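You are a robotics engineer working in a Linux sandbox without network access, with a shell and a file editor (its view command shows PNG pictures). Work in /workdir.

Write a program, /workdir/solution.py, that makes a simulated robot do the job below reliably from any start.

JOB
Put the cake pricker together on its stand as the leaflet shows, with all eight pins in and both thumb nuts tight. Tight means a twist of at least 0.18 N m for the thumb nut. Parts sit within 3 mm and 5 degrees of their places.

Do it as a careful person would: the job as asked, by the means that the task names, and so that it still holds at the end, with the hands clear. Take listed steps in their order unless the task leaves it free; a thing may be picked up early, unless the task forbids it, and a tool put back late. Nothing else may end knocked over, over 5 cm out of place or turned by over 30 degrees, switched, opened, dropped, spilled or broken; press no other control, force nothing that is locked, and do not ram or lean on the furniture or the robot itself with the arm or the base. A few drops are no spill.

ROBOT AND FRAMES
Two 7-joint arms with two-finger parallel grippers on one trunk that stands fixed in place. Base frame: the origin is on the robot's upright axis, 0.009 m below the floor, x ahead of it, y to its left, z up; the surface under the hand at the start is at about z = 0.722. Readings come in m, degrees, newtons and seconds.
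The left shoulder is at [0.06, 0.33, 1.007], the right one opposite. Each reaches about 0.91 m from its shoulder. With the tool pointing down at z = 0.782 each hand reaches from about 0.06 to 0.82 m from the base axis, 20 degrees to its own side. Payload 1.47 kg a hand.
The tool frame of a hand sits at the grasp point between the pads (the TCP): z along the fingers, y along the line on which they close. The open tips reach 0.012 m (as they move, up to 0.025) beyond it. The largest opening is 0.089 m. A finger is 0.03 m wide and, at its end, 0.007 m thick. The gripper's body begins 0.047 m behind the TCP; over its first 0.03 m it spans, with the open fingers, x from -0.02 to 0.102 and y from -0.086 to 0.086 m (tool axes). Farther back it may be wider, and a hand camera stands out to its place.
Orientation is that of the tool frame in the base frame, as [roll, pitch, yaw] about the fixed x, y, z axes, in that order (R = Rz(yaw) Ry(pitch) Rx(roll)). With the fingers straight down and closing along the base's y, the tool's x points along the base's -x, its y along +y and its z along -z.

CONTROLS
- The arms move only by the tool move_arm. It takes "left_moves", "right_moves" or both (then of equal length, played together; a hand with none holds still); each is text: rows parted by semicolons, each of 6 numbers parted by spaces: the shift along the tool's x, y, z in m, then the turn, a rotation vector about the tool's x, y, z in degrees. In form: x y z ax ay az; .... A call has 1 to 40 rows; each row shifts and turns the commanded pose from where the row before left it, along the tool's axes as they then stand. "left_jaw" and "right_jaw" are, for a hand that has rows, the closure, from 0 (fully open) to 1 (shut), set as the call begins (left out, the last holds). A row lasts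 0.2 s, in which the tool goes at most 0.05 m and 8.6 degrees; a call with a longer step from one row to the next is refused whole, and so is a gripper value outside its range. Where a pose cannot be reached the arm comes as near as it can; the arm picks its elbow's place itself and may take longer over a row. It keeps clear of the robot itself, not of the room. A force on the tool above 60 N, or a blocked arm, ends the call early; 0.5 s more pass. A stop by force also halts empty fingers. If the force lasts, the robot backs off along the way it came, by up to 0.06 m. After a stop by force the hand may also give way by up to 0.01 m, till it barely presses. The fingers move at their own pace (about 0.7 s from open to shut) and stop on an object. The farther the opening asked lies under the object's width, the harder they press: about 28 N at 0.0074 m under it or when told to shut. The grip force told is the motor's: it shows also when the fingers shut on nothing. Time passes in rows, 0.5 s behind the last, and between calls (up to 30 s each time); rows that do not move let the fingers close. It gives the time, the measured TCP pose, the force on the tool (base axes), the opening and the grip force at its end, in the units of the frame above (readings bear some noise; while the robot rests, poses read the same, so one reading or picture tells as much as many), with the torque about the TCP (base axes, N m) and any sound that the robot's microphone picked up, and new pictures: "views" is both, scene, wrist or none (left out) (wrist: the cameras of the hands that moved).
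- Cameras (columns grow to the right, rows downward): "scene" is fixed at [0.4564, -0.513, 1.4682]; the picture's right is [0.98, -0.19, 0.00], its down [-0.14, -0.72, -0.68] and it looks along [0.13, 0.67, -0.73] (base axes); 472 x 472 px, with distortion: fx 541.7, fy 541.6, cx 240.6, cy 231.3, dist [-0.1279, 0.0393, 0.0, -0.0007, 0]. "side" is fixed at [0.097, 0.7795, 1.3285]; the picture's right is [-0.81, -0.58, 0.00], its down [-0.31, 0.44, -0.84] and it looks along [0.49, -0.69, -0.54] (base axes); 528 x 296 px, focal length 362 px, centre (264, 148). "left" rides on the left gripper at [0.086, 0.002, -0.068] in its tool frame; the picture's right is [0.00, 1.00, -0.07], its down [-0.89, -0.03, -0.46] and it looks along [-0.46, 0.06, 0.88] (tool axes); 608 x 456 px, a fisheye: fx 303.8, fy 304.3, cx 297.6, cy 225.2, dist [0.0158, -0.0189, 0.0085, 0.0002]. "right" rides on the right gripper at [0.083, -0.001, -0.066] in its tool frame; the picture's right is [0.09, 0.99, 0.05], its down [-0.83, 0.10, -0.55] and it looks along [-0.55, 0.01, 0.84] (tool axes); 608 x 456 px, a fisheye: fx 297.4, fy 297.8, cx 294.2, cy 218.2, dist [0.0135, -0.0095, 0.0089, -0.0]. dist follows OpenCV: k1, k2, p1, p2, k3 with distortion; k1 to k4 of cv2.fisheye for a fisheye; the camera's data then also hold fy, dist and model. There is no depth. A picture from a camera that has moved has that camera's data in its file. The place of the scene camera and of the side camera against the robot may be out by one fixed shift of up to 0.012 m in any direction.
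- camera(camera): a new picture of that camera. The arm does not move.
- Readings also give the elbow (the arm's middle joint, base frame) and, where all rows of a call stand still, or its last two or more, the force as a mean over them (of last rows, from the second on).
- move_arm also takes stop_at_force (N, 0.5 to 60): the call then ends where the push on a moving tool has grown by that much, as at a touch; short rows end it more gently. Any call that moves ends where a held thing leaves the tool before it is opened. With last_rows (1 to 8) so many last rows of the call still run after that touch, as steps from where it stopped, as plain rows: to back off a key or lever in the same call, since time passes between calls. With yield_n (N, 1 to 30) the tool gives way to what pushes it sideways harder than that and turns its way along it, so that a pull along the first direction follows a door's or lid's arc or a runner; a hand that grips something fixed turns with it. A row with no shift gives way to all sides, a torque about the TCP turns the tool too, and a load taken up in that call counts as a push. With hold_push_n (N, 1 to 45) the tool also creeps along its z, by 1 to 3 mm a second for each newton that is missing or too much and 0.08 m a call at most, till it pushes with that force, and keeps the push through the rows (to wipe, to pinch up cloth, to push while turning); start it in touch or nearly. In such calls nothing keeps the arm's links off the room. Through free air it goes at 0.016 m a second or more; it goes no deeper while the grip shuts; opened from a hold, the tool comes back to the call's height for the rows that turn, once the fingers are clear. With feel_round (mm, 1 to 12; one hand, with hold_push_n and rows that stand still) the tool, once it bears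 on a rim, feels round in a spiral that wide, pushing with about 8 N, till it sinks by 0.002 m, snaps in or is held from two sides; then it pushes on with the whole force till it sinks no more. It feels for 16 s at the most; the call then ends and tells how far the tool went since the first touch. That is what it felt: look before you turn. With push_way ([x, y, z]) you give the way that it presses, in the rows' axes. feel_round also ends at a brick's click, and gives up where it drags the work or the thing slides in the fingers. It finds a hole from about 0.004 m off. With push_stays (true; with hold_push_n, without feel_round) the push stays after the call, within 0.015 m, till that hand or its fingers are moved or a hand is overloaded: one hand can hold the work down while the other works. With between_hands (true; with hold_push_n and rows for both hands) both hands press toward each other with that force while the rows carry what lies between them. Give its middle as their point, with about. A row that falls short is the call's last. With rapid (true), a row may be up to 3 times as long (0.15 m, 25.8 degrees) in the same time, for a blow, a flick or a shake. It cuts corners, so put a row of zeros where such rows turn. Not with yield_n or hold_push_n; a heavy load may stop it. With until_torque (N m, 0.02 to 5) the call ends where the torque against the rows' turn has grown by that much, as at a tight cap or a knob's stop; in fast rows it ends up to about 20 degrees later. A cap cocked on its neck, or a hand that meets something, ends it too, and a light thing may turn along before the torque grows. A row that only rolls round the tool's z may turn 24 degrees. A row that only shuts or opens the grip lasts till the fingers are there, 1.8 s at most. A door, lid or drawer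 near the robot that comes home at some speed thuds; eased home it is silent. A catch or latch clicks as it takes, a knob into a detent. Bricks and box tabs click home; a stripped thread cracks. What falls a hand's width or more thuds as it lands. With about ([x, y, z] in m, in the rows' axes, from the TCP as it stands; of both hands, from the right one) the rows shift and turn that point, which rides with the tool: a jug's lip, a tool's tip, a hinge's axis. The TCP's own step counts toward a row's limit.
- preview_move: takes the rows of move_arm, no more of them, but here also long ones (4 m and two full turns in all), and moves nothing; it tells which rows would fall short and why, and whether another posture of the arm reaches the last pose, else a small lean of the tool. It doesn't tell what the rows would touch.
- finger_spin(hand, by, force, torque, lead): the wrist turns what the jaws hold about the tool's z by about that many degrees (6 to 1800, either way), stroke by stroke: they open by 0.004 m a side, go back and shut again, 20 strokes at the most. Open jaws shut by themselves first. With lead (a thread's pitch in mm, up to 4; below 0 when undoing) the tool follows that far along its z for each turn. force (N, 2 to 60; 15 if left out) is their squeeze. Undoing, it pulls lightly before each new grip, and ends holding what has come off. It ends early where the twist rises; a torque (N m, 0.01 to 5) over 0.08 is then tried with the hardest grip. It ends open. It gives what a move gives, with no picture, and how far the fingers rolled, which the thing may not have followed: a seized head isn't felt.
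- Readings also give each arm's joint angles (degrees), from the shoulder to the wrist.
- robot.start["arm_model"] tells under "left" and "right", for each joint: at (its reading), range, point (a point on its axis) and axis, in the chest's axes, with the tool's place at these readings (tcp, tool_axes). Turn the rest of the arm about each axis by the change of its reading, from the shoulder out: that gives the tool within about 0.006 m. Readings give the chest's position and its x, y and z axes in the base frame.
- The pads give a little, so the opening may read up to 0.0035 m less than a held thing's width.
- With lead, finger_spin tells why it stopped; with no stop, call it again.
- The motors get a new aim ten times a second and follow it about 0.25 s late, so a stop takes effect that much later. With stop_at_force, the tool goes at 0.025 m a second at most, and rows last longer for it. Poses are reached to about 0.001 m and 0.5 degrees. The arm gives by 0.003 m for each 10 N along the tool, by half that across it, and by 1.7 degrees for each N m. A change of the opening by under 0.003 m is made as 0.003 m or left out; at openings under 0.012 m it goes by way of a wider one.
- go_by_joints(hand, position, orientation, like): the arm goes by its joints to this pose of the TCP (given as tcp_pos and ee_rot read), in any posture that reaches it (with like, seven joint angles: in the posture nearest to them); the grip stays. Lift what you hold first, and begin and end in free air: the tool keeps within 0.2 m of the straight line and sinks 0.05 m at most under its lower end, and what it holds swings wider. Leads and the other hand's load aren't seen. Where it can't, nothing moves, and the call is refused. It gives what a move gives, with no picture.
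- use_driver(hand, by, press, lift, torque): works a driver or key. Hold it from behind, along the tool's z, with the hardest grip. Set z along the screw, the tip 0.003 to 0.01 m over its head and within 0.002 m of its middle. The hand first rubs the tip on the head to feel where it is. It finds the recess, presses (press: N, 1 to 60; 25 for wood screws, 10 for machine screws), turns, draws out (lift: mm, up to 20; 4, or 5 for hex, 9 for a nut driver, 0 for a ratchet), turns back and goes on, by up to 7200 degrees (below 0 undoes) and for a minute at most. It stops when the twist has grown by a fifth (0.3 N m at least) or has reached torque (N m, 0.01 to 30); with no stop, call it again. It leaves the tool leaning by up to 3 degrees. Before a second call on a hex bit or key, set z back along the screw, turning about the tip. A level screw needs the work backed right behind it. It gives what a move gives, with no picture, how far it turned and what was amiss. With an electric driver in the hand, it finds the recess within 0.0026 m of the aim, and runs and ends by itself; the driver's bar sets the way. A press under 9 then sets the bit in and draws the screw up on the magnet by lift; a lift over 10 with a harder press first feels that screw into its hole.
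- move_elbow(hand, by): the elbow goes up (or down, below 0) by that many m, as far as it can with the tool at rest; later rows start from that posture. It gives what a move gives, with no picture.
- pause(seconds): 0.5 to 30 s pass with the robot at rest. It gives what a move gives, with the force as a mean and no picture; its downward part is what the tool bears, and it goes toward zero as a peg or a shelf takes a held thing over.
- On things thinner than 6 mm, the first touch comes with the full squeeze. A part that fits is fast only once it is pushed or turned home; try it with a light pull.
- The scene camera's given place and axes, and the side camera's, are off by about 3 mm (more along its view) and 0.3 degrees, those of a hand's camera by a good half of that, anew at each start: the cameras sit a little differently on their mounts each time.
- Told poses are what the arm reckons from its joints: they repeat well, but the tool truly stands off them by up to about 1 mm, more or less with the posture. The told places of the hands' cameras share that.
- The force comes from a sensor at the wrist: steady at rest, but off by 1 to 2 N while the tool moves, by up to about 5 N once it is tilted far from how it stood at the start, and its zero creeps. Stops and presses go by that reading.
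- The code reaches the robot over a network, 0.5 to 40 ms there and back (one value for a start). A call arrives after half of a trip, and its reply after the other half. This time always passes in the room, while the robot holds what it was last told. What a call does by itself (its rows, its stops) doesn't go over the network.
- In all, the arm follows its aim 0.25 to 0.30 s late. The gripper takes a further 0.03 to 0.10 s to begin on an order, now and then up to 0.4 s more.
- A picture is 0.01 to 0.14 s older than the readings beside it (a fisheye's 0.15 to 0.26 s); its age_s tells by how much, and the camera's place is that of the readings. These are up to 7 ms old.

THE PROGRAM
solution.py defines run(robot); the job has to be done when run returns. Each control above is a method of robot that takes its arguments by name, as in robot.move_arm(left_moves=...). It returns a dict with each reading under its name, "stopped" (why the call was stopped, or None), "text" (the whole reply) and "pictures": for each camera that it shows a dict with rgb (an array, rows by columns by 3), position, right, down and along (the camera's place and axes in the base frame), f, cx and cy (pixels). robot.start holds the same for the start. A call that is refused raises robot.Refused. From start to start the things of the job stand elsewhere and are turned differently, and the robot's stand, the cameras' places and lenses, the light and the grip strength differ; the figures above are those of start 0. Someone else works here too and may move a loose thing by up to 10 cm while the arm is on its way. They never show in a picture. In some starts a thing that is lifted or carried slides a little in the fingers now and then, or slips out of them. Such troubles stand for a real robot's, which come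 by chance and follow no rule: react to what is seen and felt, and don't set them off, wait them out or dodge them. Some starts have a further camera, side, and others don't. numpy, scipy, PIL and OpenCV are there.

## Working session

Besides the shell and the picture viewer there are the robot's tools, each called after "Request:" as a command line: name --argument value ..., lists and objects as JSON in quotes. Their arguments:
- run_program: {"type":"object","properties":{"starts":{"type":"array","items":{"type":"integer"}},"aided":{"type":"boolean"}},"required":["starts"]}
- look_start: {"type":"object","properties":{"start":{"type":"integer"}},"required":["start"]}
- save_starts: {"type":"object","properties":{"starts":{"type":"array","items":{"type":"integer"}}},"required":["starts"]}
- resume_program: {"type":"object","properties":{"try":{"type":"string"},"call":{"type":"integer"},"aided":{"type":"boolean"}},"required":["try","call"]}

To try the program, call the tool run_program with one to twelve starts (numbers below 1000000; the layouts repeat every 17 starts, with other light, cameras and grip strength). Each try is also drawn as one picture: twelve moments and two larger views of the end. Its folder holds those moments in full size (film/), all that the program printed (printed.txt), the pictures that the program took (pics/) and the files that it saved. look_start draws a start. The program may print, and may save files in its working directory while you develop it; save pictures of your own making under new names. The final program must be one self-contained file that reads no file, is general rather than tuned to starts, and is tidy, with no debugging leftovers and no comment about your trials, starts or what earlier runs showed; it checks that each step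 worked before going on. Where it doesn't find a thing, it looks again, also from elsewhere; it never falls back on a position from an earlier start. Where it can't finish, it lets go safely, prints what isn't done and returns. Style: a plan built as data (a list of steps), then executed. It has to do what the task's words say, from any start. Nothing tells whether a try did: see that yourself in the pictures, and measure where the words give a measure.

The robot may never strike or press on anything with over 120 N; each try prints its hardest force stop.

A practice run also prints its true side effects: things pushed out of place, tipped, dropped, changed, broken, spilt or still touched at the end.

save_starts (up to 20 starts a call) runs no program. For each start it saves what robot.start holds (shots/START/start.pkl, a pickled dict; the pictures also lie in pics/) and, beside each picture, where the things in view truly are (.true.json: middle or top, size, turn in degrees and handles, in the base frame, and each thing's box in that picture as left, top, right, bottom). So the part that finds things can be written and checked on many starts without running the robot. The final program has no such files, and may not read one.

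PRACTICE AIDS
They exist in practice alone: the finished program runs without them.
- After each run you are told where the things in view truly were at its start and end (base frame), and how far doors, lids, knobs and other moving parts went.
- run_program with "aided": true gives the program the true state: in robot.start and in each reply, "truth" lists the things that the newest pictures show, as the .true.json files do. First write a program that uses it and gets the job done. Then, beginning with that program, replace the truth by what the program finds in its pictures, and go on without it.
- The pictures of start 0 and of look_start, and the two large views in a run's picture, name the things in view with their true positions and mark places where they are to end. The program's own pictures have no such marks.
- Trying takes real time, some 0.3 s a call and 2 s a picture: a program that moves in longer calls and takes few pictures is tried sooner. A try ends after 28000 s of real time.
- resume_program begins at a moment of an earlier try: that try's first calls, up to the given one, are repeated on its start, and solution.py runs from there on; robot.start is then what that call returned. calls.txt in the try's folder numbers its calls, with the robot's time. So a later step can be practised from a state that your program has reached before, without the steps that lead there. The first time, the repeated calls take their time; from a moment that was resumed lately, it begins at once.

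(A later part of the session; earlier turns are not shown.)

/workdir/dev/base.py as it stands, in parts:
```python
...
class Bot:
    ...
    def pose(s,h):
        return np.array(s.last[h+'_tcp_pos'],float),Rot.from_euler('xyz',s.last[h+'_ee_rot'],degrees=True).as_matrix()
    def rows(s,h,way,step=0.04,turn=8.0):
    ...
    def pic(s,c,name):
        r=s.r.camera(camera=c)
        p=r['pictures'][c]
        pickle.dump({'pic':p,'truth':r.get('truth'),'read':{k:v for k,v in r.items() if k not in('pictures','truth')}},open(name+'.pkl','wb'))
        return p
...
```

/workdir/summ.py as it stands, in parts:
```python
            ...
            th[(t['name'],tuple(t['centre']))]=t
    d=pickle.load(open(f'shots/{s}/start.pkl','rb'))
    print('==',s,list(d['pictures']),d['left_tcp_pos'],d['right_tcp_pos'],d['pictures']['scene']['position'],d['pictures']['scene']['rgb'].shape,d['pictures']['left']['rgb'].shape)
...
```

```bash
cd /workdir; cat > dev/cam.py <<'E'
import numpy as np, cv2, pickle, json
class View:
    def __init__(self, p):
        self.rgb=np.asarray(p['rgb'])
        self.pos=np.array(p['position'],float)
        u,_,vt=np.linalg.svd(np.array([p['right'],p['down'],p['along']],float).T)
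        self.axes=u@vt
        self.f=np.array([p['f'],p.get('fy',p['f'])],float); self.c=np.array([p['cx'],p['cy']],float)
        self.fish=p.get('model')=='fisheye'; self.k=np.array(p.get('dist',np.zeros(5)),float)
    def project(self,P):
        q=(np.asarray(P,float)-self.pos)@self.axes; k=self.k
        if self.fish:
            r=np.hypot(q[...,0],q[...,1])+1e-12; t=np.arctan2(r,q[...,2]); t2=t*t
            return q[...,:2]*(t*(1+t2*(k[0]+t2*(k[1]+t2*(k[2]+t2*k[3]))))/r)[...,None]*self.f+self.c
        x=q[...,0]/q[...,2]; y=q[...,1]/q[...,2]; r2=x*x+y*y; g=1+r2*(k[0]+r2*(k[1]+r2*k[4]))
        return np.stack([x*g+2*k[2]*x*y+k[3]*(r2+2*x*x),y*g+k[2]*(r2+2*y*y)+2*k[3]*x*y],-1)*self.f+self.c
    def rays(self,px):
        m=(np.asarray(px,float)-self.c)/self.f; k=self.k
        d=np.hypot(m[...,0],m[...,1])+1e-12; t=d.copy()
        for _ in range(8):
            t2=t*t; t=d/(1+t2*(k[0]+t2*(k[1]+t2*(k[2]+t2*k[3]))))
        return np.concatenate([m*(np.sin(t)/d)[...,None],np.cos(t)[...,None]],-1)@self.axes.T
    def at(self,px,z):
        r=self.rays(px); return self.pos+r*((z-self.pos[2])/r[...,2])[...,None]
def load(f):
    if f.endswith('pkl'): return View(pickle.load(open(f,'rb'))['pic'])
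    p=json.load(open(f[:-4]+'.json')); p['rgb']=cv2.imread(f)[...,::-1].copy(); return View(p)
E
cat > dev/crop.py <<'E'
import sys,cv2,numpy as np
sys.path.insert(0,'dev')
from cam import load
# out cols size  file,x,y,half ...
out=sys.argv[1]; cols=int(sys.argv[2]); S=int(sys.argv[3]); ims=[]
for a in sys.argv[4:]:
    f,x,y,h=a.split(','); x,y,h=int(x),int(y),int(h)
    im=cv2.copyMakeBorder(load(f).rgb[...,::-1].copy(),h,h,h,h,0)[y:y+2*h,x:x+2*h]
    im=cv2.resize(im,(S,S),interpolation=cv2.INTER_CUBIC)
    k=S/(2*h); st=10 if h<=40 else 20 if h<100 else 50
    for t in range((x-h)//st*st+st,x+h,st): cv2.line(im,(int((t-x+h+.5)*k),0),(int((t-x+h+.5)*k),6),(0,255,255)); cv2.putText(im,str(t),(int((t-x+h)*k)-8,17),0,0.35,(0,255,255))
    for t in range((y-h)//st*st+st,y+h,st): cv2.line(im,(0,int((t-y+h+.5)*k)),(6,int((t-y+h+.5)*k)),(0,255,255)); cv2.putText(im,str(t),(8,int((t-y+h+.5)*k)+3),0,0.35,(0,255,255))
    ims.append(im)
M=np.zeros((S*((len(ims)+cols-1)//cols),S*cols,3),np.uint8)
for k,i in enumerate(ims): M[k//cols*S:k//cols*S+S,k%cols*S:k%cols*S+S]=i
cv2.imwrite(out,M)
E
python3 - <<'E'
import sys; sys.path.insert(0,'dev')
from cam import *
np.set_printoptions(precision=2,suppress=True)
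R='runs/003_start0/'
def holes(v,guess):
    g=v.rgb.astype(float).mean(2); out=[]
    for x,y in guess:
        for it in range(2):
            x0,y0=int(round(x)),int(round(y)); w=g[y0-8:y0+9,x0-8:x0+9]
            hi=np.percentile(w,70); lo=np.percentile(w,8)
            m=np.clip((hi*0.9-w)/(hi*0.9-(lo+0.3*(hi-lo))),0,1); m2=np.clip((hi-w)/(hi-lo),0,1)>0.5
            Y,X=np.mgrid[-8:9,-8:9]; x=x0+(m*X).sum()/m.sum(); y=y0+(m*Y).sum()/m.sum()
        out.append((x,y,m2.sum()))
    return np.array(out)
v1=load(R+'plate1.pkl'); v0=load(R+'plate0.pkl')
g=(np.array([(1163,284),(1251,261),(1349,238),(1447,218),(1199,373),(1281,356),(1370,337),(1459,319),(1563,249),(1089,352)])-[912,0])/1.5
h1=holes(v1,g); h0=holes(v0,v0.project(v1.at(h1[:,:2],0.748)))
for z in (0.746,0.748,0.750):
    P=v1.at(h1[:,:2],z); Q=v0.at(h0[:,:2],z); print(z,np.abs(P-Q)[:9].mean()*1000)
P=v1.at(h1[:,:2],0.748); c=P[:8].mean(0); u=P[3]-P[0]+P[7]-P[4]; u/=np.linalg.norm(u); w=np.cross([0,0,1],u)
print(c*1000,np.degrees(np.arctan2(u[1],u[0])))
a=np.linalg.norm(np.cross(v1.at(h1[:,:2]+[1,0],0.748)-P,v1.at(h1[:,:2]+[0,1],0.748)-P),axis=1)
print(np.c_[(P-c)@u,(P-c)@w,np.sqrt(a*h1[:,2]*4/np.pi)]*1000)
C=v1.at((np.array([(1042,291),(1583,166),(1586,320),(1105,419)])-[912,0])/1.5,0.748); print(np.c_[(C-c)@u,(C-c)@w]*1000)
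v=load(R+'cover.pkl'); H=v.at((np.array([(227,982),(590,958),(191,914),(620,888),(607,1020),(223,1047)])-[0,684])/1.5,0.747); c=H[:2].mean(0); u=H[1]-H[0];u/=np.linalg.norm(u); w=np.cross([0,0,1],u); print(c*1000,np.c_[(H-c)@u,(H-c)@w]*1000)
E
R=runs/003_start0; python3 dev/crop.py pics/a.png 3 500 $R/plate1.pkl,133,240,30 $R/plate1.pkl,415,178,30 $R/leaf00.pkl,555,50,40 $R/plate1.pkl,258,375,50 $R/leaf00.pkl,201,94,30 $R/pins2.pkl,292,300,80
```

```text
0.746 0.6797348707881923
0.748 0.635270693741976
0.75 0.5908065166957801
[568.71 441.54 748.  ] 101.43717147045437
[[-45.17  17.09   4.45]
 [-15.03  17.07   4.5 ]
 [ 15.09  17.06   4.35]
 [ 45.22  17.1    4.43]
 [-45.26 -17.1    4.43]
 [-15.1  -17.07   4.33]
 [ 15.07 -17.04   4.4 ]
 [ 45.19 -17.12   4.42]
 [ 83.27   0.01   6.48]
 [-82.23  -0.38   7.65]]
[[-91.95  27.04]
 [ 92.71  26.96]
 [ 93.21 -28.56]
 [-92.09 -28.37]]
[679.17 428.57 747.  ] [[-67.98   0.  ]
 [ 67.98   0.  ]
 [-76.88  27.6 ]
 [ 77.89  26.64]
 [ 78.13 -26.68]
 [-77.2  -27.54]]
```

View /workdir/pics/a.png

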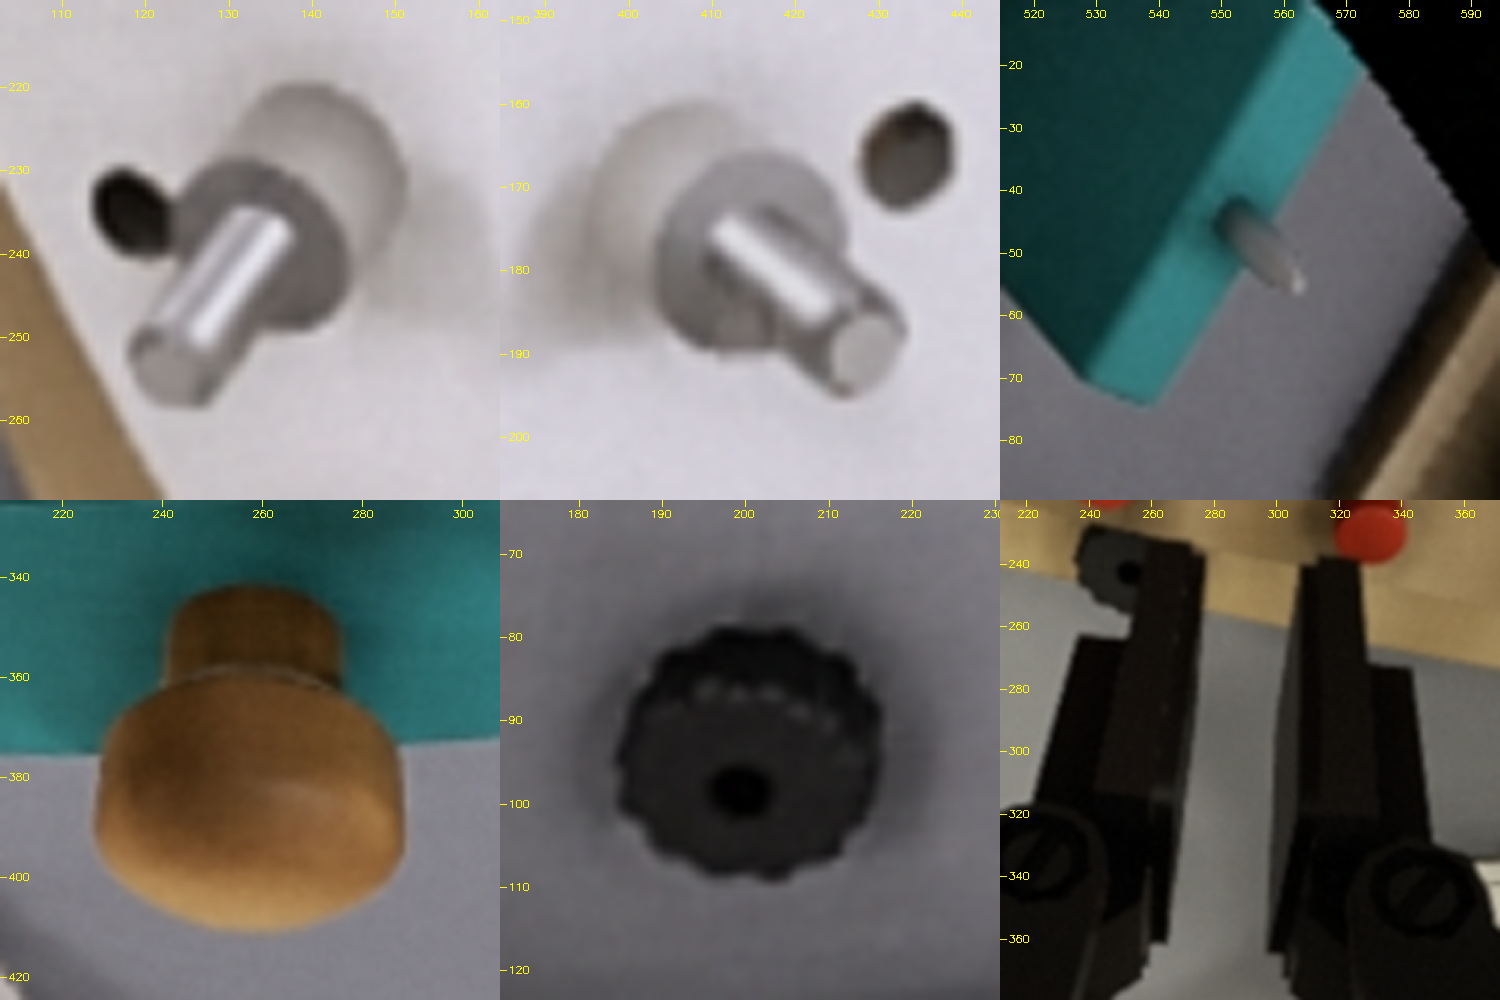

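```bash
cd /workdir; cat > dev/fing.py <<'E'
import sys,glob; sys.path.insert(0,'dev')
from cam import *
from scipy.spatial.transform import Rotation as Rot
from scipy.optimize import least_squares
from scipy import ndimage
np.set_printoptions(precision=2,suppress=True,linewidth=170)
def toolview(d,h,pic=None):
    v=View(pic or d['pictures'][h]); R=Rot.from_euler('xyz',d[h+'_ee_rot'],degrees=True).as_matrix()
    v.pos=R.T@(v.pos-d[h+'_tcp_pos']); v.axes=R.T@v.axes; return v
def edges(w,a=0.015,b=0.015,zt=0.012,t=0.007):
    E=[]
    for s in(-1,1):
        y=s*w/2
        E+=[((-b,y,zt-0.004),(-b,y,zt-0.028),(-1,0,0)),((a-0.003,y,zt),(-b+0.004,y,zt),(0,0,1)),((a,y+s*0.0015,zt),(a,y+s*0.0055,zt),(0,0,1)),((a,y+s*t,zt-0.002),(a,y+s*t,zt-0.011),(0,s,0))]
    return np.array(E)
if __name__=='__main__':
    ims=[]
    for s,h in((0,'left'),(3,'right')):
        d=pickle.load(open(f'shots/{s}/start.pkl','rb')); v=toolview(d,h); K=4
        im=cv2.resize((255*(v.rgb[...,::-1]/255.)**0.5).astype(np.uint8),None,fx=K,fy=K,interpolation=cv2.INTER_CUBIC)
        E=edges(d[h+'_width'])
        for A,B,_ in E:
            for p in v.project(np.linspace(A,B,10)): cv2.circle(im,tuple(((p+.5)*K).astype(int)),1,(0,0,255),-1)
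        for k in(0,4):
            c=(v.project(E[k+1][0])*K).astype(int); ims.append(im[c[1]-60:c[1]+440,c[0]-200:c[0]+200])
    cv2.imwrite('pics/a.png',np.hstack(ims))
E
python3 dev/fing.py
```

```text
(no output)
```

View /workdir/pics/a.png

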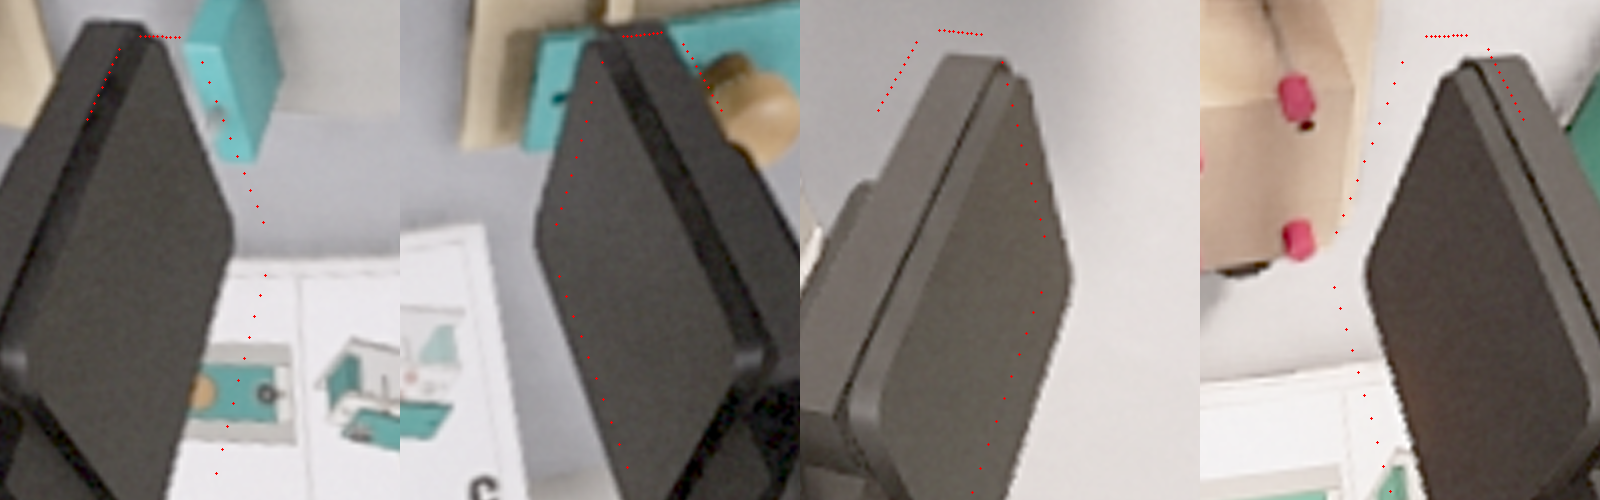

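```bash
cd /workdir; cat > dev/fing2.py <<'E'
from fing import *
import copy
def pts(w,g):
    a,b,zt,zp,t,dy=g
    P=[];T=[];O=[]
    for s in(-1,1):
        y=s*(w/2+dy)
        for A,B,n in(((-b,y,zp-0.005),(-b,y,zp-0.028),10),((a-0.005,y,zp),(-b+0.005,y,zp),8),((a,y+s*0.003,zt),(a,y+s*0.005,zt),4),((a,y+s*t,zt-0.003),(a,y+s*t,zt-0.010),5)):
            p=np.linspace(A,B,n); P.append(p); T.append(p+(np.array(B)-A)*0.01); O.append(np.tile([0.003,y+s*0.003,zt-0.012],(n,1)))
    return np.vstack(P),np.vstack(T),np.vstack(O)
def samp(g,px): return ndimage.map_coordinates(g,[px[...,1],px[...,0]],order=1,mode='nearest')
def measure(v,w,g0):
    g=v.rgb.astype(np.float32).max(2); P,T,O=pts(w,g0)
    p=v.project(P); t=v.project(T)-p; n=np.c_[-t[:,1],t[:,0]]; n/=np.linalg.norm(n,axis=1)[:,None]; n*=np.sign(((p-v.project(O))*n).sum(1))[:,None]
    r=np.arange(-0.008,0.0081,0.0008); D=np.stack(np.meshgrid(r,r,r),-1).reshape(-1,1,3)
    q=v.project(P-D); lg=cv2.GaussianBlur(np.log(g+15),(0,0),0.8)
    sc=np.clip(samp(lg,q+1.5*n)-samp(lg,q-1.5*n),-0.3,0.9).mean(1); d=D[sc.argmax(),0]
    q=v.project(P-d); s=np.arange(-4,4.01,0.25); prof=samp(g,q[:,None]+n[:,None]*s[:,None])
    lo=prof[:,:5].mean(1); hi=prof[:,-5:].mean(1); fr=np.clip((prof-lo[:,None])/(hi-lo+1e-6)[:,None]*2-0.5,0,1)
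    e=4.125-fr.sum(1)*0.25; ok=hi-lo>25
    return q+n*e[:,None],n,ok,d
g0=np.array([0.015,0.015,0.012,0.011,0.007,0])
S=sorted(int(f.split('/')[1]) for f in glob.glob('shots/*/start.pkl'))
for it in range(2):
    M=[]
    for s in S:
        d=pickle.load(open(f'shots/{s}/start.pkl','rb'))
        for h in('left','right'):
            v=toolview(d,h); M.append((v,d[h+'_width'])+measure(v,d[h+'_width'],g0))
    def res(x,split=False):
        g=x[:6]; out=[]
        for i,(v,w,q,n,ok,_) in enumerate(M):
            d=x[6+3*i:9+3*i]; out.append(np.r_[(((v.project(pts(w,g)[0]-d)-q)*n).sum(1))[ok],d*100])
        return out if split else np.concatenate(out)
    x=least_squares(res,np.r_[g0,np.concatenate([m[-1] for m in M])],loss='soft_l1',f_scale=0.4,x_scale=1e-3,max_nfev=12).x
    g0=x[:6]; print(g0*1000); D=x[6:].reshape(-1,3)*1000
    print(D.mean(0),D.std(0)); print(np.array([np.median(np.abs(r)) for r in res(x,True)]))
print(D[:8])
E
cd /workdir; PYTHONPATH=dev python3 dev/fing2.py
```

```text
Traceback (most recent call last):
  File "/workdir/dev/fing2.py", line 1, in <module>
    from fing import *
  File "/workdir/dev/fing.py", line 2, in <module>
    from cam import *
  File "/workdir/dev/cam.py", line 1, in <module>
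    import numpy as np, cv2, pickle, json
ModuleNotFoundError: No module named 'cv2'
```

```bash
cd /workdir; time python3 dev/fing2.py
```

```text
[16.01 14.04 10.21 11.08  6.98 -0.17]
[-0.69  0.62  1.08] [1.38 1.44 1.75]
[0.11 0.22 0.17 0.12 0.08 0.27 0.1  0.14 0.14 0.22 0.28 0.14 0.12 0.11 0.31 0.2  0.13 0.17 0.12 0.15 0.2  0.17 0.15 0.31 0.16 0.1  0.12 0.17 0.38 0.12 0.25 0.1  0.27
 0.19 0.14 0.15 0.12 0.16 0.14 0.13 0.17 0.13 0.27 0.12 0.08 0.14]
[16.85 13.14  9.01  9.92  6.94 -0.31]
[-0.08  0.62  0.14] [1.38 1.44 1.75]
[0.12 0.21 0.15 0.15 0.11 0.28 0.09 0.12 0.14 0.26 0.28 0.12 0.13 0.08 0.3  0.26 0.14 0.18 0.13 0.14 0.2  0.15 0.16 0.26 0.18 0.12 0.14 0.11 0.53 0.12 0.28 0.09 0.28
 0.25 0.12 0.24 0.1  0.16 0.13 0.15 0.15 0.12 0.33 0.12 0.11 0.15]
[[-1.68  2.89 -1.2 ]
 [-1.74 -1.22  2.31]
 [-0.8   0.73 -1.38]
 [-1.36  1.67  3.53]
 [ 0.43  0.15  1.62]
 [ 0.43  0.74  0.47]
 [-2.13  1.74 -0.09]
 [ 1.19 -3.17  0.57]]
real	0m24.625s
user	0m26.310s
sys	0m0.627s
```

```bash
cd /workdir; mkdir -p src; cat > dev/shim.py <<'E'


import pickle as _pickle
_run = run


class _Log:
    def __init__(self, robot):
        self._r, self.start, self.Refused, self._n = robot, robot.start, robot.Refused, 0
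        self._f = open('log.pkl', 'wb')
        self._t = open('trace.txt', 'w')
        self._keep('start', {}, robot.start)

    def _keep(self, name, args, reply):
        slim = dict(reply)
        slim['pictures'] = {}
        for c, p in (reply.get('pictures') or {}).items():
            slim['pictures'][c] = dict(p, rgb=cv2.imencode('.png', np.ascontiguousarray(p['rgb']))[1])
        _pickle.dump((name, args, slim), self._f)
        self._f.flush()
        h = args.get('hand') or ('left' if 'left_moves' in args else 'right')
        brief = {k: (v.count(';') + 1 if k.endswith('_moves') else round(v, 3) if isinstance(v, float) else v) for k, v in args.items()}
        extra = [l for l in reply.get('text', '').split('\n') if not l.startswith(('left_', 'right_', 't:', 'chest')) and 'joints allow' not in l]
        print(self._n, name, brief, reply.get('t'), *[reply.get(h + k) for k in ('_tcp_pos', '_ee_rot', '_contact_force', '_wrist_torque', '_width', '_gripper_force')],
              [round(a) for a in reply.get(h + '_joint angles', [])], reply.get('stopped') or '', extra or '', file=self._t, flush=True)

    def __getattr__(self, name):
        def call(**args):
            self._n += 1
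            try:
                reply = getattr(self._r, name)(**args)
            except self._r.Refused as e:
                self._keep(name, args, {'text': 'REFUSED ' + str(e), 'refused': True})
                raise
            self._keep(name, args, reply)
            return reply
        return call


def run(robot):
    global _LOG
    _LOG = _Log(robot)
    _run(_LOG)
E
cat >> dev/cam.py <<'E'
def readlog(d):
    import glob
    if not d.startswith('runs'): d=glob.glob(f'runs/{int(d):03d}_*')[0]
    out=[]; f=open(d+'/log.pkl','rb')
    while True:
        try: n,a,r=pickle.load(f)
        except EOFError: return out
        for p in r['pictures'].values(): p['rgb']=cv2.imdecode(p['rgb'],1)
        out.append((n,a,r))
_load=load; _C={}
def load(f):
    if ':' in f:
        a=f.split(':')
        if a[0] not in _C: _C.clear(); _C[a[0]]=readlog(a[0])
        P=_C[a[0]][int(a[1])][2]['pictures']; return View(P[a[2]] if len(a)>2 else list(P.values())[0])
    return _load(f)
E
cat > dev/mont.py <<'E'
import sys,cv2,numpy as np
from cam import load
out=sys.argv[1]; cols=int(sys.argv[2]); sc=float(sys.argv[3]); ims=[]
for f in sys.argv[4:]:
    im=cv2.imread(f) if f.endswith('png') else load(f).rgb[...,::-1].copy()
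    im=cv2.resize(im,None,fx=sc,fy=sc,interpolation=cv2.INTER_CUBIC if sc>1 else cv2.INTER_AREA)
    cv2.putText(im,f[-24:],(3,12),0,0.42,(0,255,255),1)
    ims.append(im)
h=max(i.shape[0] for i in ims); w=max(i.shape[1] for i in ims)
M=np.zeros((h*((len(ims)+cols-1)//cols),w*cols,3),np.uint8)
for k,i in enumerate(ims): M[k//cols*h:k//cols*h+i.shape[0],k%cols*w:k%cols*w+i.shape[1]]=i
cv2.imwrite(out,M)
E
cat > dev/base.py <<'E'
import numpy as np, cv2, pickle, json
from scipy.spatial.transform import Rotation as Rot

def att(heading, lean=0.0):
    return Rot.from_euler('ZY',[heading,-lean],degrees=True).as_matrix()@np.diag([1.0,-1.0,-1.0])

class Bot:
    def __init__(s,robot):
        s.r=robot; s.last=robot.start; s.n=0
    def pose(s,h):
        return np.array(s.last[h+'_tcp_pos'],float),Rot.from_euler('xyz',s.last[h+'_ee_rot'],degrees=True).as_matrix()
    def rows(s,h,way,step=0.04,turn=8.0):
        p,R=s.pose(h); out=[]
        for q,S in way:
            q=np.array(q,float); S=R if S is None else S
            rv=Rot.from_matrix(R.T@S).as_rotvec()
            n=max(1,int(np.ceil(max(np.linalg.norm(q-p)/step,np.degrees(np.linalg.norm(rv))/turn))))
            d=(q-p)/n; dR=Rot.from_rotvec(rv/n).as_matrix()
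            for i in range(n):
                out.append(list(R.T@d)+list(np.degrees(rv/n))); R=R@dR
            p=q
        return out
    def send(s,h,rows,jaw=None,**k):
        a={h+'_moves':'; '.join(' '.join('%.6f'%v for v in r) for r in rows)}
        if jaw is not None: a[h+'_jaw']=float(jaw)
        s.last=s.r.move_arm(**a,**k); return s.last
    def go(s,h,*way,jaw=None,step=0.04,still=2,see=False,**k):
        rows=s.rows(h,way,step)+[[0]*6]*still
        for i in range(0,len(rows),40):
            if see and i+40>=len(rows): k['views']='wrist'
            r=s.send(h,rows[i:i+40],jaw,**k)
            if r['stopped']: print('stopped',r['stopped']); break
        return r
def things(r,name): return [t for t in r['truth'] if t['name']==name]
E
cat > dev/e2.py <<'E'
def run(robot):
    b=Bot(robot); T=robot.start
    st=things(T,'pricker stand')[0]; z0=st['foot_top_z'][0]
    c=np.array(st['centre'])
    pl=np.array(things(T,'pin plate')[0]['centre']); cv=np.array(things(T,'pricker cover')[0]['centre'])
    pins=np.array([t['centre'] for t in things(T,'pricker pin')]); m=pins.mean(0)
    z=z0+0.27
    b.go('right',([0.5,-0.3,z],att(90)),([0.60,-0.3,z],att(0,30)),see=True)   #1
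    b.go('left',([0.5,0.4,z],att(-90)),([0.60,0.45,z],att(0,30)),see=True)
    b.go('right',([0.55,-0.08,z],att(10,30)),see=True)
    b.go('left',([0.55,0.2,z],att(-10,30)),see=True)  #4
    b.go('right',([0.45,-0.3,z],att(10,30)))
    def over(h,p,hd,ln,ht):
        R=att(hd,ln); d=R@np.array([-0.5,0,0.866]); cam=np.array([p[0],p[1],z0+0.03])-d*ht/-d[2]
        cam=cam+R[:,0]*[1,1,0]*-0.05
        return b.go(h,(cam-R@[0.085,0,-0.067],R),see=True)
    for hd,ln in((-130,0),(-70,0),(0,0),(70,0),(130,0),(40,30),(-40,30)):  #5-11
        over('left',pl,hd,ln,0.17)
    b.go('left',([c[0]-0.05,c[1],z0+0.2],att(0,30)),([c[0]-0.08,c[1],z0+0.12],att(0,30)),see=True) #12
    b.go('left',([c[0]-0.03,c[1],z0+0.12],att(0,15)),see=True) #13
    b.go('left',([c[0]-0.02,c[1],z0+0.12],att(-90,0)),see=True) #14
    b.go('left',([0.42,0.2,z0+0.15],att(0,0)),([0.42,0.2,z0+0.03],att(0,0)),see=True) #15
    for jaw,ln in((0,0),(0.38,0),(0.7,0),(0.88,0),(0.88,25),(0.88,-25)):
        b.go('left',([0.42,0.2,z0+0.04],att(0,ln)))
        b.go('left',([0.42,0.2,z0+0.035],att(0,ln)),jaw=jaw,still=4,see=True)
        b.go('left',([0.42,0.2,z0],att(0,ln)),step=0.001,stop_at_force=3,still=0)
        b.send('left',[[0]*6]*3)
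    b.go('left',([0.42,0.3,z0+0.2],att(0,0)))
    b.go('right',([m[0]-0.08,m[1],z0+0.2],att(0,30)),([m[0]-0.08,m[1],z0+0.12],att(0,30)),see=True) #41
    b.go('right',([m[0]-0.03,m[1],z0+0.11],att(90,0)),see=True)
    b.go('right',([m[0]-0.03,m[1],z0+0.11],att(160,0)),see=True)
    b.go('right',([m[0]-0.03,m[1],z0+0.11],att(30,0)),see=True)
    b.go('right',([m[0]-0.03,m[1],z0+0.11],att(-80,0)),see=True)
E
cat dev/base.py dev/e2.py dev/shim.py > solution.py
```

```text
(no output)
```

Request:
run_program --starts '[0,11,3]' --aided true

```text
start 0: the program ran to its end; ended at 115 s after 46 calls; force stops 0; side effects: none; picture: runs/005_start0/film.png
truly, at the start (base frame, m): pricker stand middle [0.663, 0.136, 0.756], turned -92.0 degrees; pin plate middle [0.57, 0.444, 0.759], turned -79.0 degrees; pricker pin middle [0.657, -0.078, 0.759], turned -112.0 degrees; pricker pin middle [0.651, -0.117, 0.759], turned -154.0 degrees; pricker pin middle [0.646, -0.156, 0.759], turned 66.0 degrees; pricker pin middle [0.64, -0.196, 0.759], turned -154.0 degrees; pricker pin middle [0.608, -0.071, 0.759], turned -34.0 degrees; pricker pin middle [0.603, -0.11, 0.759], turned -162.0 degrees; pricker pin middle [0.597, -0.149, 0.759], turned 38.0 degrees; pricker pin middle [0.591, -0.189, 0.759], turned -157.0 degrees; pricker cover middle [0.679, 0.432, 0.765], turned 92.0 degrees; thumb nut middle [0.766, -0.02, 0.729], turned 30.0 degrees; thumb nut middle [0.697, -0.158, 0.737], turned 77.0 degrees; plate board middle [0.616, 0.437, 0.733], turned -86.0 degrees; pin board middle [0.619, -0.133, 0.75], turned -98.0 degrees
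truly, at the end (base frame, m): pricker stand middle [0.663, 0.136, 0.756], turned -92.0 degrees; pin plate middle [0.57, 0.444, 0.759], turned -79.0 degrees; pricker pin middle [0.657, -0.078, 0.759], turned -112.0 degrees; pricker pin middle [0.651, -0.117, 0.759], turned -154.0 degrees; pricker pin middle [0.646, -0.156, 0.759], turned 66.0 degrees; pricker pin middle [0.64, -0.196, 0.759], turned -154.0 degrees; pricker pin middle [0.608, -0.071, 0.759], turned -34.0 degrees; pricker pin middle [0.603, -0.11, 0.759], turned -162.0 degrees; pricker pin middle [0.597, -0.149, 0.759], turned 38.0 degrees; pricker pin middle [0.591, -0.189, 0.759], turned -157.0 degrees; pricker cover middle [0.679, 0.432, 0.765], turned 92.0 degrees; thumb nut middle [0.766, -0.02, 0.729], turned 30.0 degrees; thumb nut middle [0.697, -0.158, 0.737], turned 77.0 degrees; pin board middle [0.619, -0.133, 0.75], turned -98.0 degrees; plate board middle [0.616, 0.437, 0.733], turned -86.0 degrees; pricker leaflet middle [0.893, 0.149, 0.842], turned -84.0 degrees
stopped stopped in row 24 (left hand): the force on the tool changed by as much as was asked; the commanded pose now lies on the row's line, as far along as the tool got
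stopped stopped in row 15 (left hand): the force on the tool changed by as much as was asked; the commanded pose now lies on the row's line, as far along as the tool got
stopped stopped in row 12 (left hand): the force on the tool changed by as much as was asked; the commanded pose now lies on the row's line, as far along as the tool got
stopped stopped in row 12 (left hand): the force on the tool changed by as much as was asked; the commanded pose now lies on the row's line, as far along as the tool got
stopped stopped in row 9 (left hand): the force on the tool changed by as much as was asked; the commanded pose now lies on the row's line, as far along as the tool got
stopped stopped in row 8 (left hand): the force on the tool changed by as much as was asked; the commanded pose now lies on the row's line, as far along as the tool got

start 11: the program ran to its end; ended at 116 s after 46 calls; force stops 0; side effects: none; picture: runs/005_start11/film.png
truly, at the start (base frame, m): pricker stand middle [0.708, 0.035, 0.737], turned -95.0 degrees; pin plate middle [0.636, 0.327, 0.738], turned -57.0 degrees; pricker pin middle [0.703, -0.133, 0.74], turned 174.0 degrees; pricker pin middle [0.697, -0.169, 0.74], turned -74.0 degrees; pricker pin middle [0.692, -0.204, 0.74], turned -26.0 degrees; pricker pin middle [0.687, -0.24, 0.74], turned -70.0 degrees; pricker pin middle [0.64, -0.117, 0.738], turned 104.0 degrees; pricker pin middle [0.653, -0.162, 0.74], turned 113.0 degrees; pricker pin middle [0.629, -0.187, 0.738], turned 75.0 degrees; pricker pin middle [0.642, -0.233, 0.74], turned -99.0 degrees; pricker cover middle [0.736, 0.353, 0.745], turned 137.0 degrees; thumb nut middle [0.639, -0.329, 0.708], turned 167.0 degrees; thumb nut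 middle [0.577, -0.304, 0.708], turned 174.0 degrees; pin board middle [0.668, -0.182, 0.73], turned -99.0 degrees
truly, at the end (base frame, m): pricker stand middle [0.708, 0.035, 0.737], turned -95.0 degrees; pin plate middle [0.636, 0.327, 0.738], turned -57.0 degrees; pricker pin middle [0.697, -0.169, 0.74], turned -74.0 degrees; pricker pin middle [0.692, -0.204, 0.74], turned -26.0 degrees; pricker pin middle [0.687, -0.24, 0.74], turned -70.0 degrees; pricker pin middle [0.64, -0.117, 0.738], turned 104.0 degrees; pricker pin middle [0.653, -0.162, 0.74], turned 113.0 degrees; pricker pin middle [0.629, -0.187, 0.738], turned 75.0 degrees; pricker pin middle [0.642, -0.233, 0.74], turned -99.0 degrees; pricker cover middle [0.736, 0.353, 0.745], turned 137.0 degrees; thumb nut middle [0.639, -0.329, 0.708], turned 167.0 degrees; thumb nut middle [0.577, -0.304, 0.708], turned 174.0 degrees; pin board middle [0.668, -0.182, 0.73], turned -99.0 degrees; plate board middle [0.686, 0.346, 0.711], turned -82.0 degrees; pricker leaflet middle [0.965, 0.072, 0.818], turned -90.0 degrees
stopped stopped in row 25 (left hand): the force on the tool changed by as much as was asked; the commanded pose now lies on the row's line, as far along as the tool got
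stopped stopped in row 15 (left hand): the force on the tool changed by as much as was asked; the commanded pose now lies on the row's line, as far along as the tool got
stopped stopped in row 12 (left hand): the force on the tool changed by as much as was asked; the commanded pose now lies on the row's line, as far along as the tool got
stopped stopped in row 12 (left hand): the force on the tool changed by as much as was asked; the commanded pose now lies on the row's line, as far along as the tool got
stopped stopped in row 8 (left hand): the force on the tool changed by as much as was asked; the commanded pose now lies on the row's line, as far along as the tool got
stopped stopped in row 8 (left hand): the force on the tool changed by as much as was asked; the commanded pose now lies on the row's line, as far along as the tool got

start 3: the program ran to its end; ended at 116 s after 46 calls; force stops 0; side effects: none; picture: runs/005_start3/film.png
truly, at the start (base frame, m): pricker stand middle [0.678, 0.174, 0.827], turned -96.0 degrees; pin plate middle [0.52, 0.491, 0.828], turned 65.0 degrees; pricker pin middle [0.662, -0.055, 0.83], turned -79.0 degrees; pricker pin middle [0.67, -0.095, 0.83], turned 37.0 degrees; pricker pin middle [0.677, -0.136, 0.83], turned -120.0 degrees; pricker pin middle [0.692, -0.193, 0.83], turned 83.0 degrees; pricker pin middle [0.595, -0.074, 0.83], turned -112.0 degrees; pricker pin middle [0.619, -0.105, 0.83], turned -110.0 degrees; pricker pin middle [0.608, -0.146, 0.83], turned 139.0 degrees; pricker pin middle [0.634, -0.185, 0.83], turned -152.0 degrees; pricker cover middle [0.643, 0.484, 0.835], turned 88.0 degrees; thumb nut middle [0.896, -0.264, 0.796], turned 30.0 degrees; thumb nut middle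 [0.725, -0.051, 0.805], turned 87.0 degrees; pin board middle [0.643, -0.121, 0.82], turned -79.0 degrees
truly, at the end (base frame, m): pricker stand middle [0.678, 0.174, 0.827], turned -96.0 degrees; pin plate middle [0.52, 0.491, 0.828], turned 65.0 degrees; pricker pin middle [0.662, -0.055, 0.83], turned -79.0 degrees; pricker pin middle [0.67, -0.095, 0.83], turned 37.0 degrees; pricker pin middle [0.677, -0.136, 0.83], turned -120.0 degrees; pricker pin middle [0.692, -0.193, 0.83], turned 83.0 degrees; pricker pin middle [0.595, -0.074, 0.83], turned -112.0 degrees; pricker pin middle [0.619, -0.105, 0.83], turned -110.0 degrees; pricker pin middle [0.608, -0.146, 0.83], turned 139.0 degrees; pricker pin middle [0.634, -0.185, 0.83], turned -152.0 degrees; pricker cover middle [0.643, 0.484, 0.835], turned 88.0 degrees; thumb nut middle [0.896, -0.264, 0.796], turned 30.0 degrees; thumb nut middle [0.725, -0.051, 0.805], turned 87.0 degrees; pin board middle [0.643, -0.121, 0.82], turned -79.0 degrees; plate board middle [0.588, 0.486, 0.799], turned -92.0 degrees; pricker leaflet middle [0.929, 0.146, 0.934], turned -82.0 degrees
stopped stopped in row 24 (left hand): the force on the tool changed by as much as was asked; the commanded pose now lies on the row's line, as far along as the tool got
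stopped stopped in row 14 (left hand): the force on the tool changed by as much as was asked; the commanded pose now lies on the row's line, as far along as the tool got
stopped stopped in row 12 (left hand): the force on the tool changed by as much as was asked; the commanded pose now lies on the row's line, as far along as the tool got
stopped stopped in row 12 (left hand): the force on the tool changed by as much as was asked; the commanded pose now lies on the row's line, as far along as the tool got
stopped stopped in row 8 (left hand): the force on the tool changed by as much as was asked; the commanded pose now lies on the row's line, as far along as the tool got
stopped stopped in row 8 (left hand): the force on the tool changed by as much as was asked; the commanded pose now lies on the row's line, as far along as the tool got
```

```bash
cd /workdir; cat > dev/tr.sh <<'E'
#!/bin/bash
# run-dir-glob  from to
sed -n "$(($2+1)),$(($3+1))p" runs/$1*/trace.txt | sed -e "s/move_arm //; s/'//g; s/_moves//; s/, /,/g; s/: /:/g; s/stopped in row \([0-9]*\) ([a-z ]*):the force on the tool changed by as much as was asked; the commanded pose now lies on the rows line,as far along as the tool got/TOUCH\1/g; s/,views:wrist/,V/; s/stop_at_force/saf/" | cut -c1-${4:-260}
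E
chmod +x dev/tr.sh; dev/tr.sh 005_start0 1 46 170 | sed -n '1,27p;32,36p'; sed -i "s/d=glob.glob(f'runs\/{int(d):03d}_\*')\[0\]/d=glob.glob('runs\/%03d_start%s'%(int(d.split('_')[0]),d.split('_')[1]) if '_' in d else f'runs\/{int(d):03d}_*')[0]/" dev/cam.py; python3 dev/mont.py pics/a.png 3 1 5_11:{1,2,4,12,14,41} 5_3:{1,12,41}
```

```text
1 {right:26,V} 5.8 [0.5994,-0.2998,0.9918] [179.8,-30.1,0.1] [0.4,-0.5,0.7] [0.05,0.08,0.04] 0.0888 0.2 [33,-6,-29,130,-10,25,11]  
2 {left:26,V} 11.6 [0.5995,0.4503,0.992] [179.9,-29.8,0.2] [0.5,0.3,-0.7] [-0.05,0.0,-0.03] 0.0888 0.0 [43,-4,-56,127,8,27,-21]  
3 {right:8,V} 13.8 [0.5506,-0.0794,0.9933] [180.0,-30.1,9.7] [0.1,-0.8,0.2] [0.08,0.0,0.05] 0.0888 0.0 [40,-2,-12,126,-21,29,35]  
4 {left:9,V} 16.1 [0.5499,0.1995,0.9913] [-179.7,-30.2,-10.2] [0.6,0.2,-0.7] [-0.03,0.01,-0.02] 0.0888 0.1 [42,-12,-27,136,-19,26,20]  
5 {right:9} 18.5 [0.4507,-0.2997,0.9908] [-179.7,-29.8,10.0] [0.4,-0.2,0.6] [0.01,0.08,0.02] 0.0888 0.2 [33,-41,-30,155,-30,34,15]  
6 {left:18,V} 22.6 [0.5935,0.4719,0.8543] [-180.0,-0.1,-129.9] [0.0,-0.1,0.1] [0.02,0.0,0.0] 0.0888 0.1 [28,32,-49,105,29,56,-164]  
7 {left:10,V} 25.2 [0.5573,0.4787,0.8553] [179.9,0.0,-70.0] [-0.2,-0.2,-0.1] [0.03,-0.04,0.0] 0.0888 0.0 [40,34,-63,113,36,57,-111]  
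8 {left:11,V} 28.0 [0.5328,0.4435,0.8555] [179.7,-0.2,0.1] [-0.1,0.0,0.0] [0.01,-0.02,-0.01] 0.0888 0.1 [56,41,-79,119,48,61,-47]  
9 {left:11,V} 30.8 [0.5576,0.4095,0.8545] [-179.8,-0.4,69.8] [-0.3,0.1,0.0] [-0.02,-0.05,0.0] 0.0888 0.0 [59,55,-84,114,58,71,23]  
10 {left:10,V} 33.3 [0.5936,0.4162,0.8554] [179.8,0.2,130.0] [-0.1,0.0,0.1] [0.0,-0.02,0.0] 0.0888 0.0 [53,64,-85,105,65,79,82]  
11 {left:14,V} 36.7 [0.5061,0.3899,0.8224] [180.0,-29.6,40.1] [0.1,0.2,-0.6] [0.01,-0.04,-0.02] 0.0888 0.0 [90,60,-82,144,85,32,-14]  
12 {left:13,V} 39.9 [0.5058,0.4977,0.821] [-179.9,-30.1,-40.0] [0.5,0.1,-0.3] [-0.04,0.03,-0.02] 0.0888 0.2 [42,44,-80,130,85,72,-126]  
13 {left:15,V} 43.5 [0.5829,0.1356,0.8414] [-180.0,-30.0,-0.2] [0.5,0.3,-0.6] [-0.03,0.01,-0.02] 0.0888 0.0 [100,68,-82,124,90,44,-29]  
14 {left:4,V} 44.8 [0.6328,0.1362,0.8417] [-179.7,-14.9,-0.1] [0.2,0.1,-0.4] [-0.01,0.01,0.0] 0.0888 0.0 [81,66,-81,104,74,62,-20]  
15 {left:14,V} 48.2 [0.6428,0.1355,0.8419] [-179.9,-0.3,-90.0] [0.0,0.1,0.0] [0.0,0.0,0.0] 0.0888 0.1 [64,60,-69,86,57,74,-102]  
16 {left:17,V} 52.2 [0.4198,0.2008,0.7533] [-179.9,0.2,0.1] [0.0,0.0,0.0] [0.0,0.0,0.0] 0.0888 0.1 [104,67,-83,140,80,68,-32]  
17 {left:3} 53.3 [0.4201,0.1994,0.7623] [180.0,0.0,0.0] [-0.2,0.1,-0.2] [-0.02,-0.03,0.0] 0.0888 0.1 [105,66,-84,140,78,68,-31]  
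18 {left:5,left_jaw:0.0,V} 54.9 [0.4201,0.2007,0.7563] [-179.9,0.0,0.1] [-0.1,-0.2,-0.1] [0.03,-0.03,0.0] 0.0888 0.1 [105,66,-83,140,79,68,-32]  
19 {left:35,saf:3} 60.2 [0.4203,0.2004,0.7346] [180.0,0.0,0.0] [0.3,0.0,0.3] [0.02,0.04,0.01] 0.0888 0.1 [103,67,-79,140,82,66,-33] TOUCH24 ["TOUCH24"]
20 {left:3} 61.4 [0.4203,0.2004,0.7346] [180.0,0.0,0.0] [0.1,-0.1,0.1] [0.02,0.02,0.0] 0.0888 0.0 [103,67,-79,140,82,66,-33]  
21 {left:3} 62.5 [0.4196,0.1996,0.7619] [-179.9,0.0,0.1] [0.1,0.0,0.1] [0.0,0.01,0.0] 0.0888 0.1 [105,65,-84,140,78,67,-31]  
22 {left:5,left_jaw:0.38,V} 64.1 [0.4198,0.2004,0.7571] [-179.9,0.0,0.1] [0.2,0.0,0.2] [0.0,0.03,0.0] 0.0547 0.1 [105,65,-83,140,78,67,-32]  
23 {left:36,saf:3} 67.7 [0.4204,0.2005,0.7443] [180.0,0.0,0.0] [-0.1,0.3,0.5] [-0.03,-0.01,0.01] 0.0547 0.0 [104,65,-81,140,80,66,-32] TOUCH15 ["TOUCH15"]
24 {left:3} 68.8 [0.4203,0.2006,0.7443] [180.0,0.0,0.1] [-0.1,0.1,0.4] [-0.03,-0.03,0.01] 0.0547 0.0 [104,65,-81,140,80,66,-32]  
25 {left:3} 70.0 [0.4195,0.1995,0.762] [180.0,0.0,0.0] [-0.2,-0.1,-0.1] [0.01,-0.03,0.0] 0.0547 0.0 [105,64,-84,140,77,67,-31]  
26 {left:5,left_jaw:0.7,V} 71.5 [0.4204,0.2005,0.7568] [180.0,0.0,-0.5] [-0.1,0.1,-0.1] [-0.01,-0.03,0.01] 0.0267 0.0 [104,64,-83,140,78,66,-32]  
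27 {left:35,saf:3} 74.4 [0.4203,0.2008,0.7474] [-179.9,0.0,-0.3] [-0.1,-0.1,0.6] [0.01,-0.03,0.0] 0.0267 0.0 [104,64,-81,140,79,65,-32] TOUCH12 ["TOUCH12"]
32 {left:3} 82.3 [0.4203,0.2004,0.7474] [-180.0,0.0,-0.3] [-0.1,0.0,0.0] [0.0,-0.01,0.01] 0.0108 0.0 [104,64,-81,140,79,64,-32]  
33 {left:6} 84.1 [0.4198,0.1998,0.7618] [-180.0,-24.8,0.5] [0.4,0.1,-0.7] [0.0,-0.01,0.0] 0.0108 0.1 [122,66,-78,154,107,43,-39]  
34 {left:5,left_jaw:0.88,V} 85.6 [0.4199,0.1998,0.7571] [179.9,-25.3,0.0] [0.6,0.2,-0.5] [-0.03,0.02,-0.02] 0.0108 0.0 [122,67,-76,154,110,42,-40]  
35 {left:36,saf:3} 87.9 [0.4197,0.1996,0.7513] [179.9,-25.3,0.0] [0.4,0.0,-0.5] [0.0,0.0,0.0] 0.0108 0.0 [122,67,-75,153,111,42,-41] TOUCH9 ["TOUCH9"]
36 {left:3} 89.0 [0.4197,0.1996,0.7513] [179.9,-25.3,0.0] [0.4,0.1,-0.4] [-0.02,0.01,-0.01] 0.0108 0.0 [122,67,-75,153,111,42,-41]  Traceback (most recent call last):
  File "/workdir/dev/mont.py", line 5, in <module>
    im=cv2.imread(f) if f.endswith('png') else load(f).rgb[...,::-1].copy()
                                               ~~~~^^^
  File "/workdir/dev/cam.py", line 42, in load
    P=_C[a[0]][int(a[1])][2]['pictures']; return View(P[a[2]] if len(a)>2 else list(P.values())[0])
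                                                                               ~~~~~~~~~~~~~~~~^^^
IndexError: list index out of range
```

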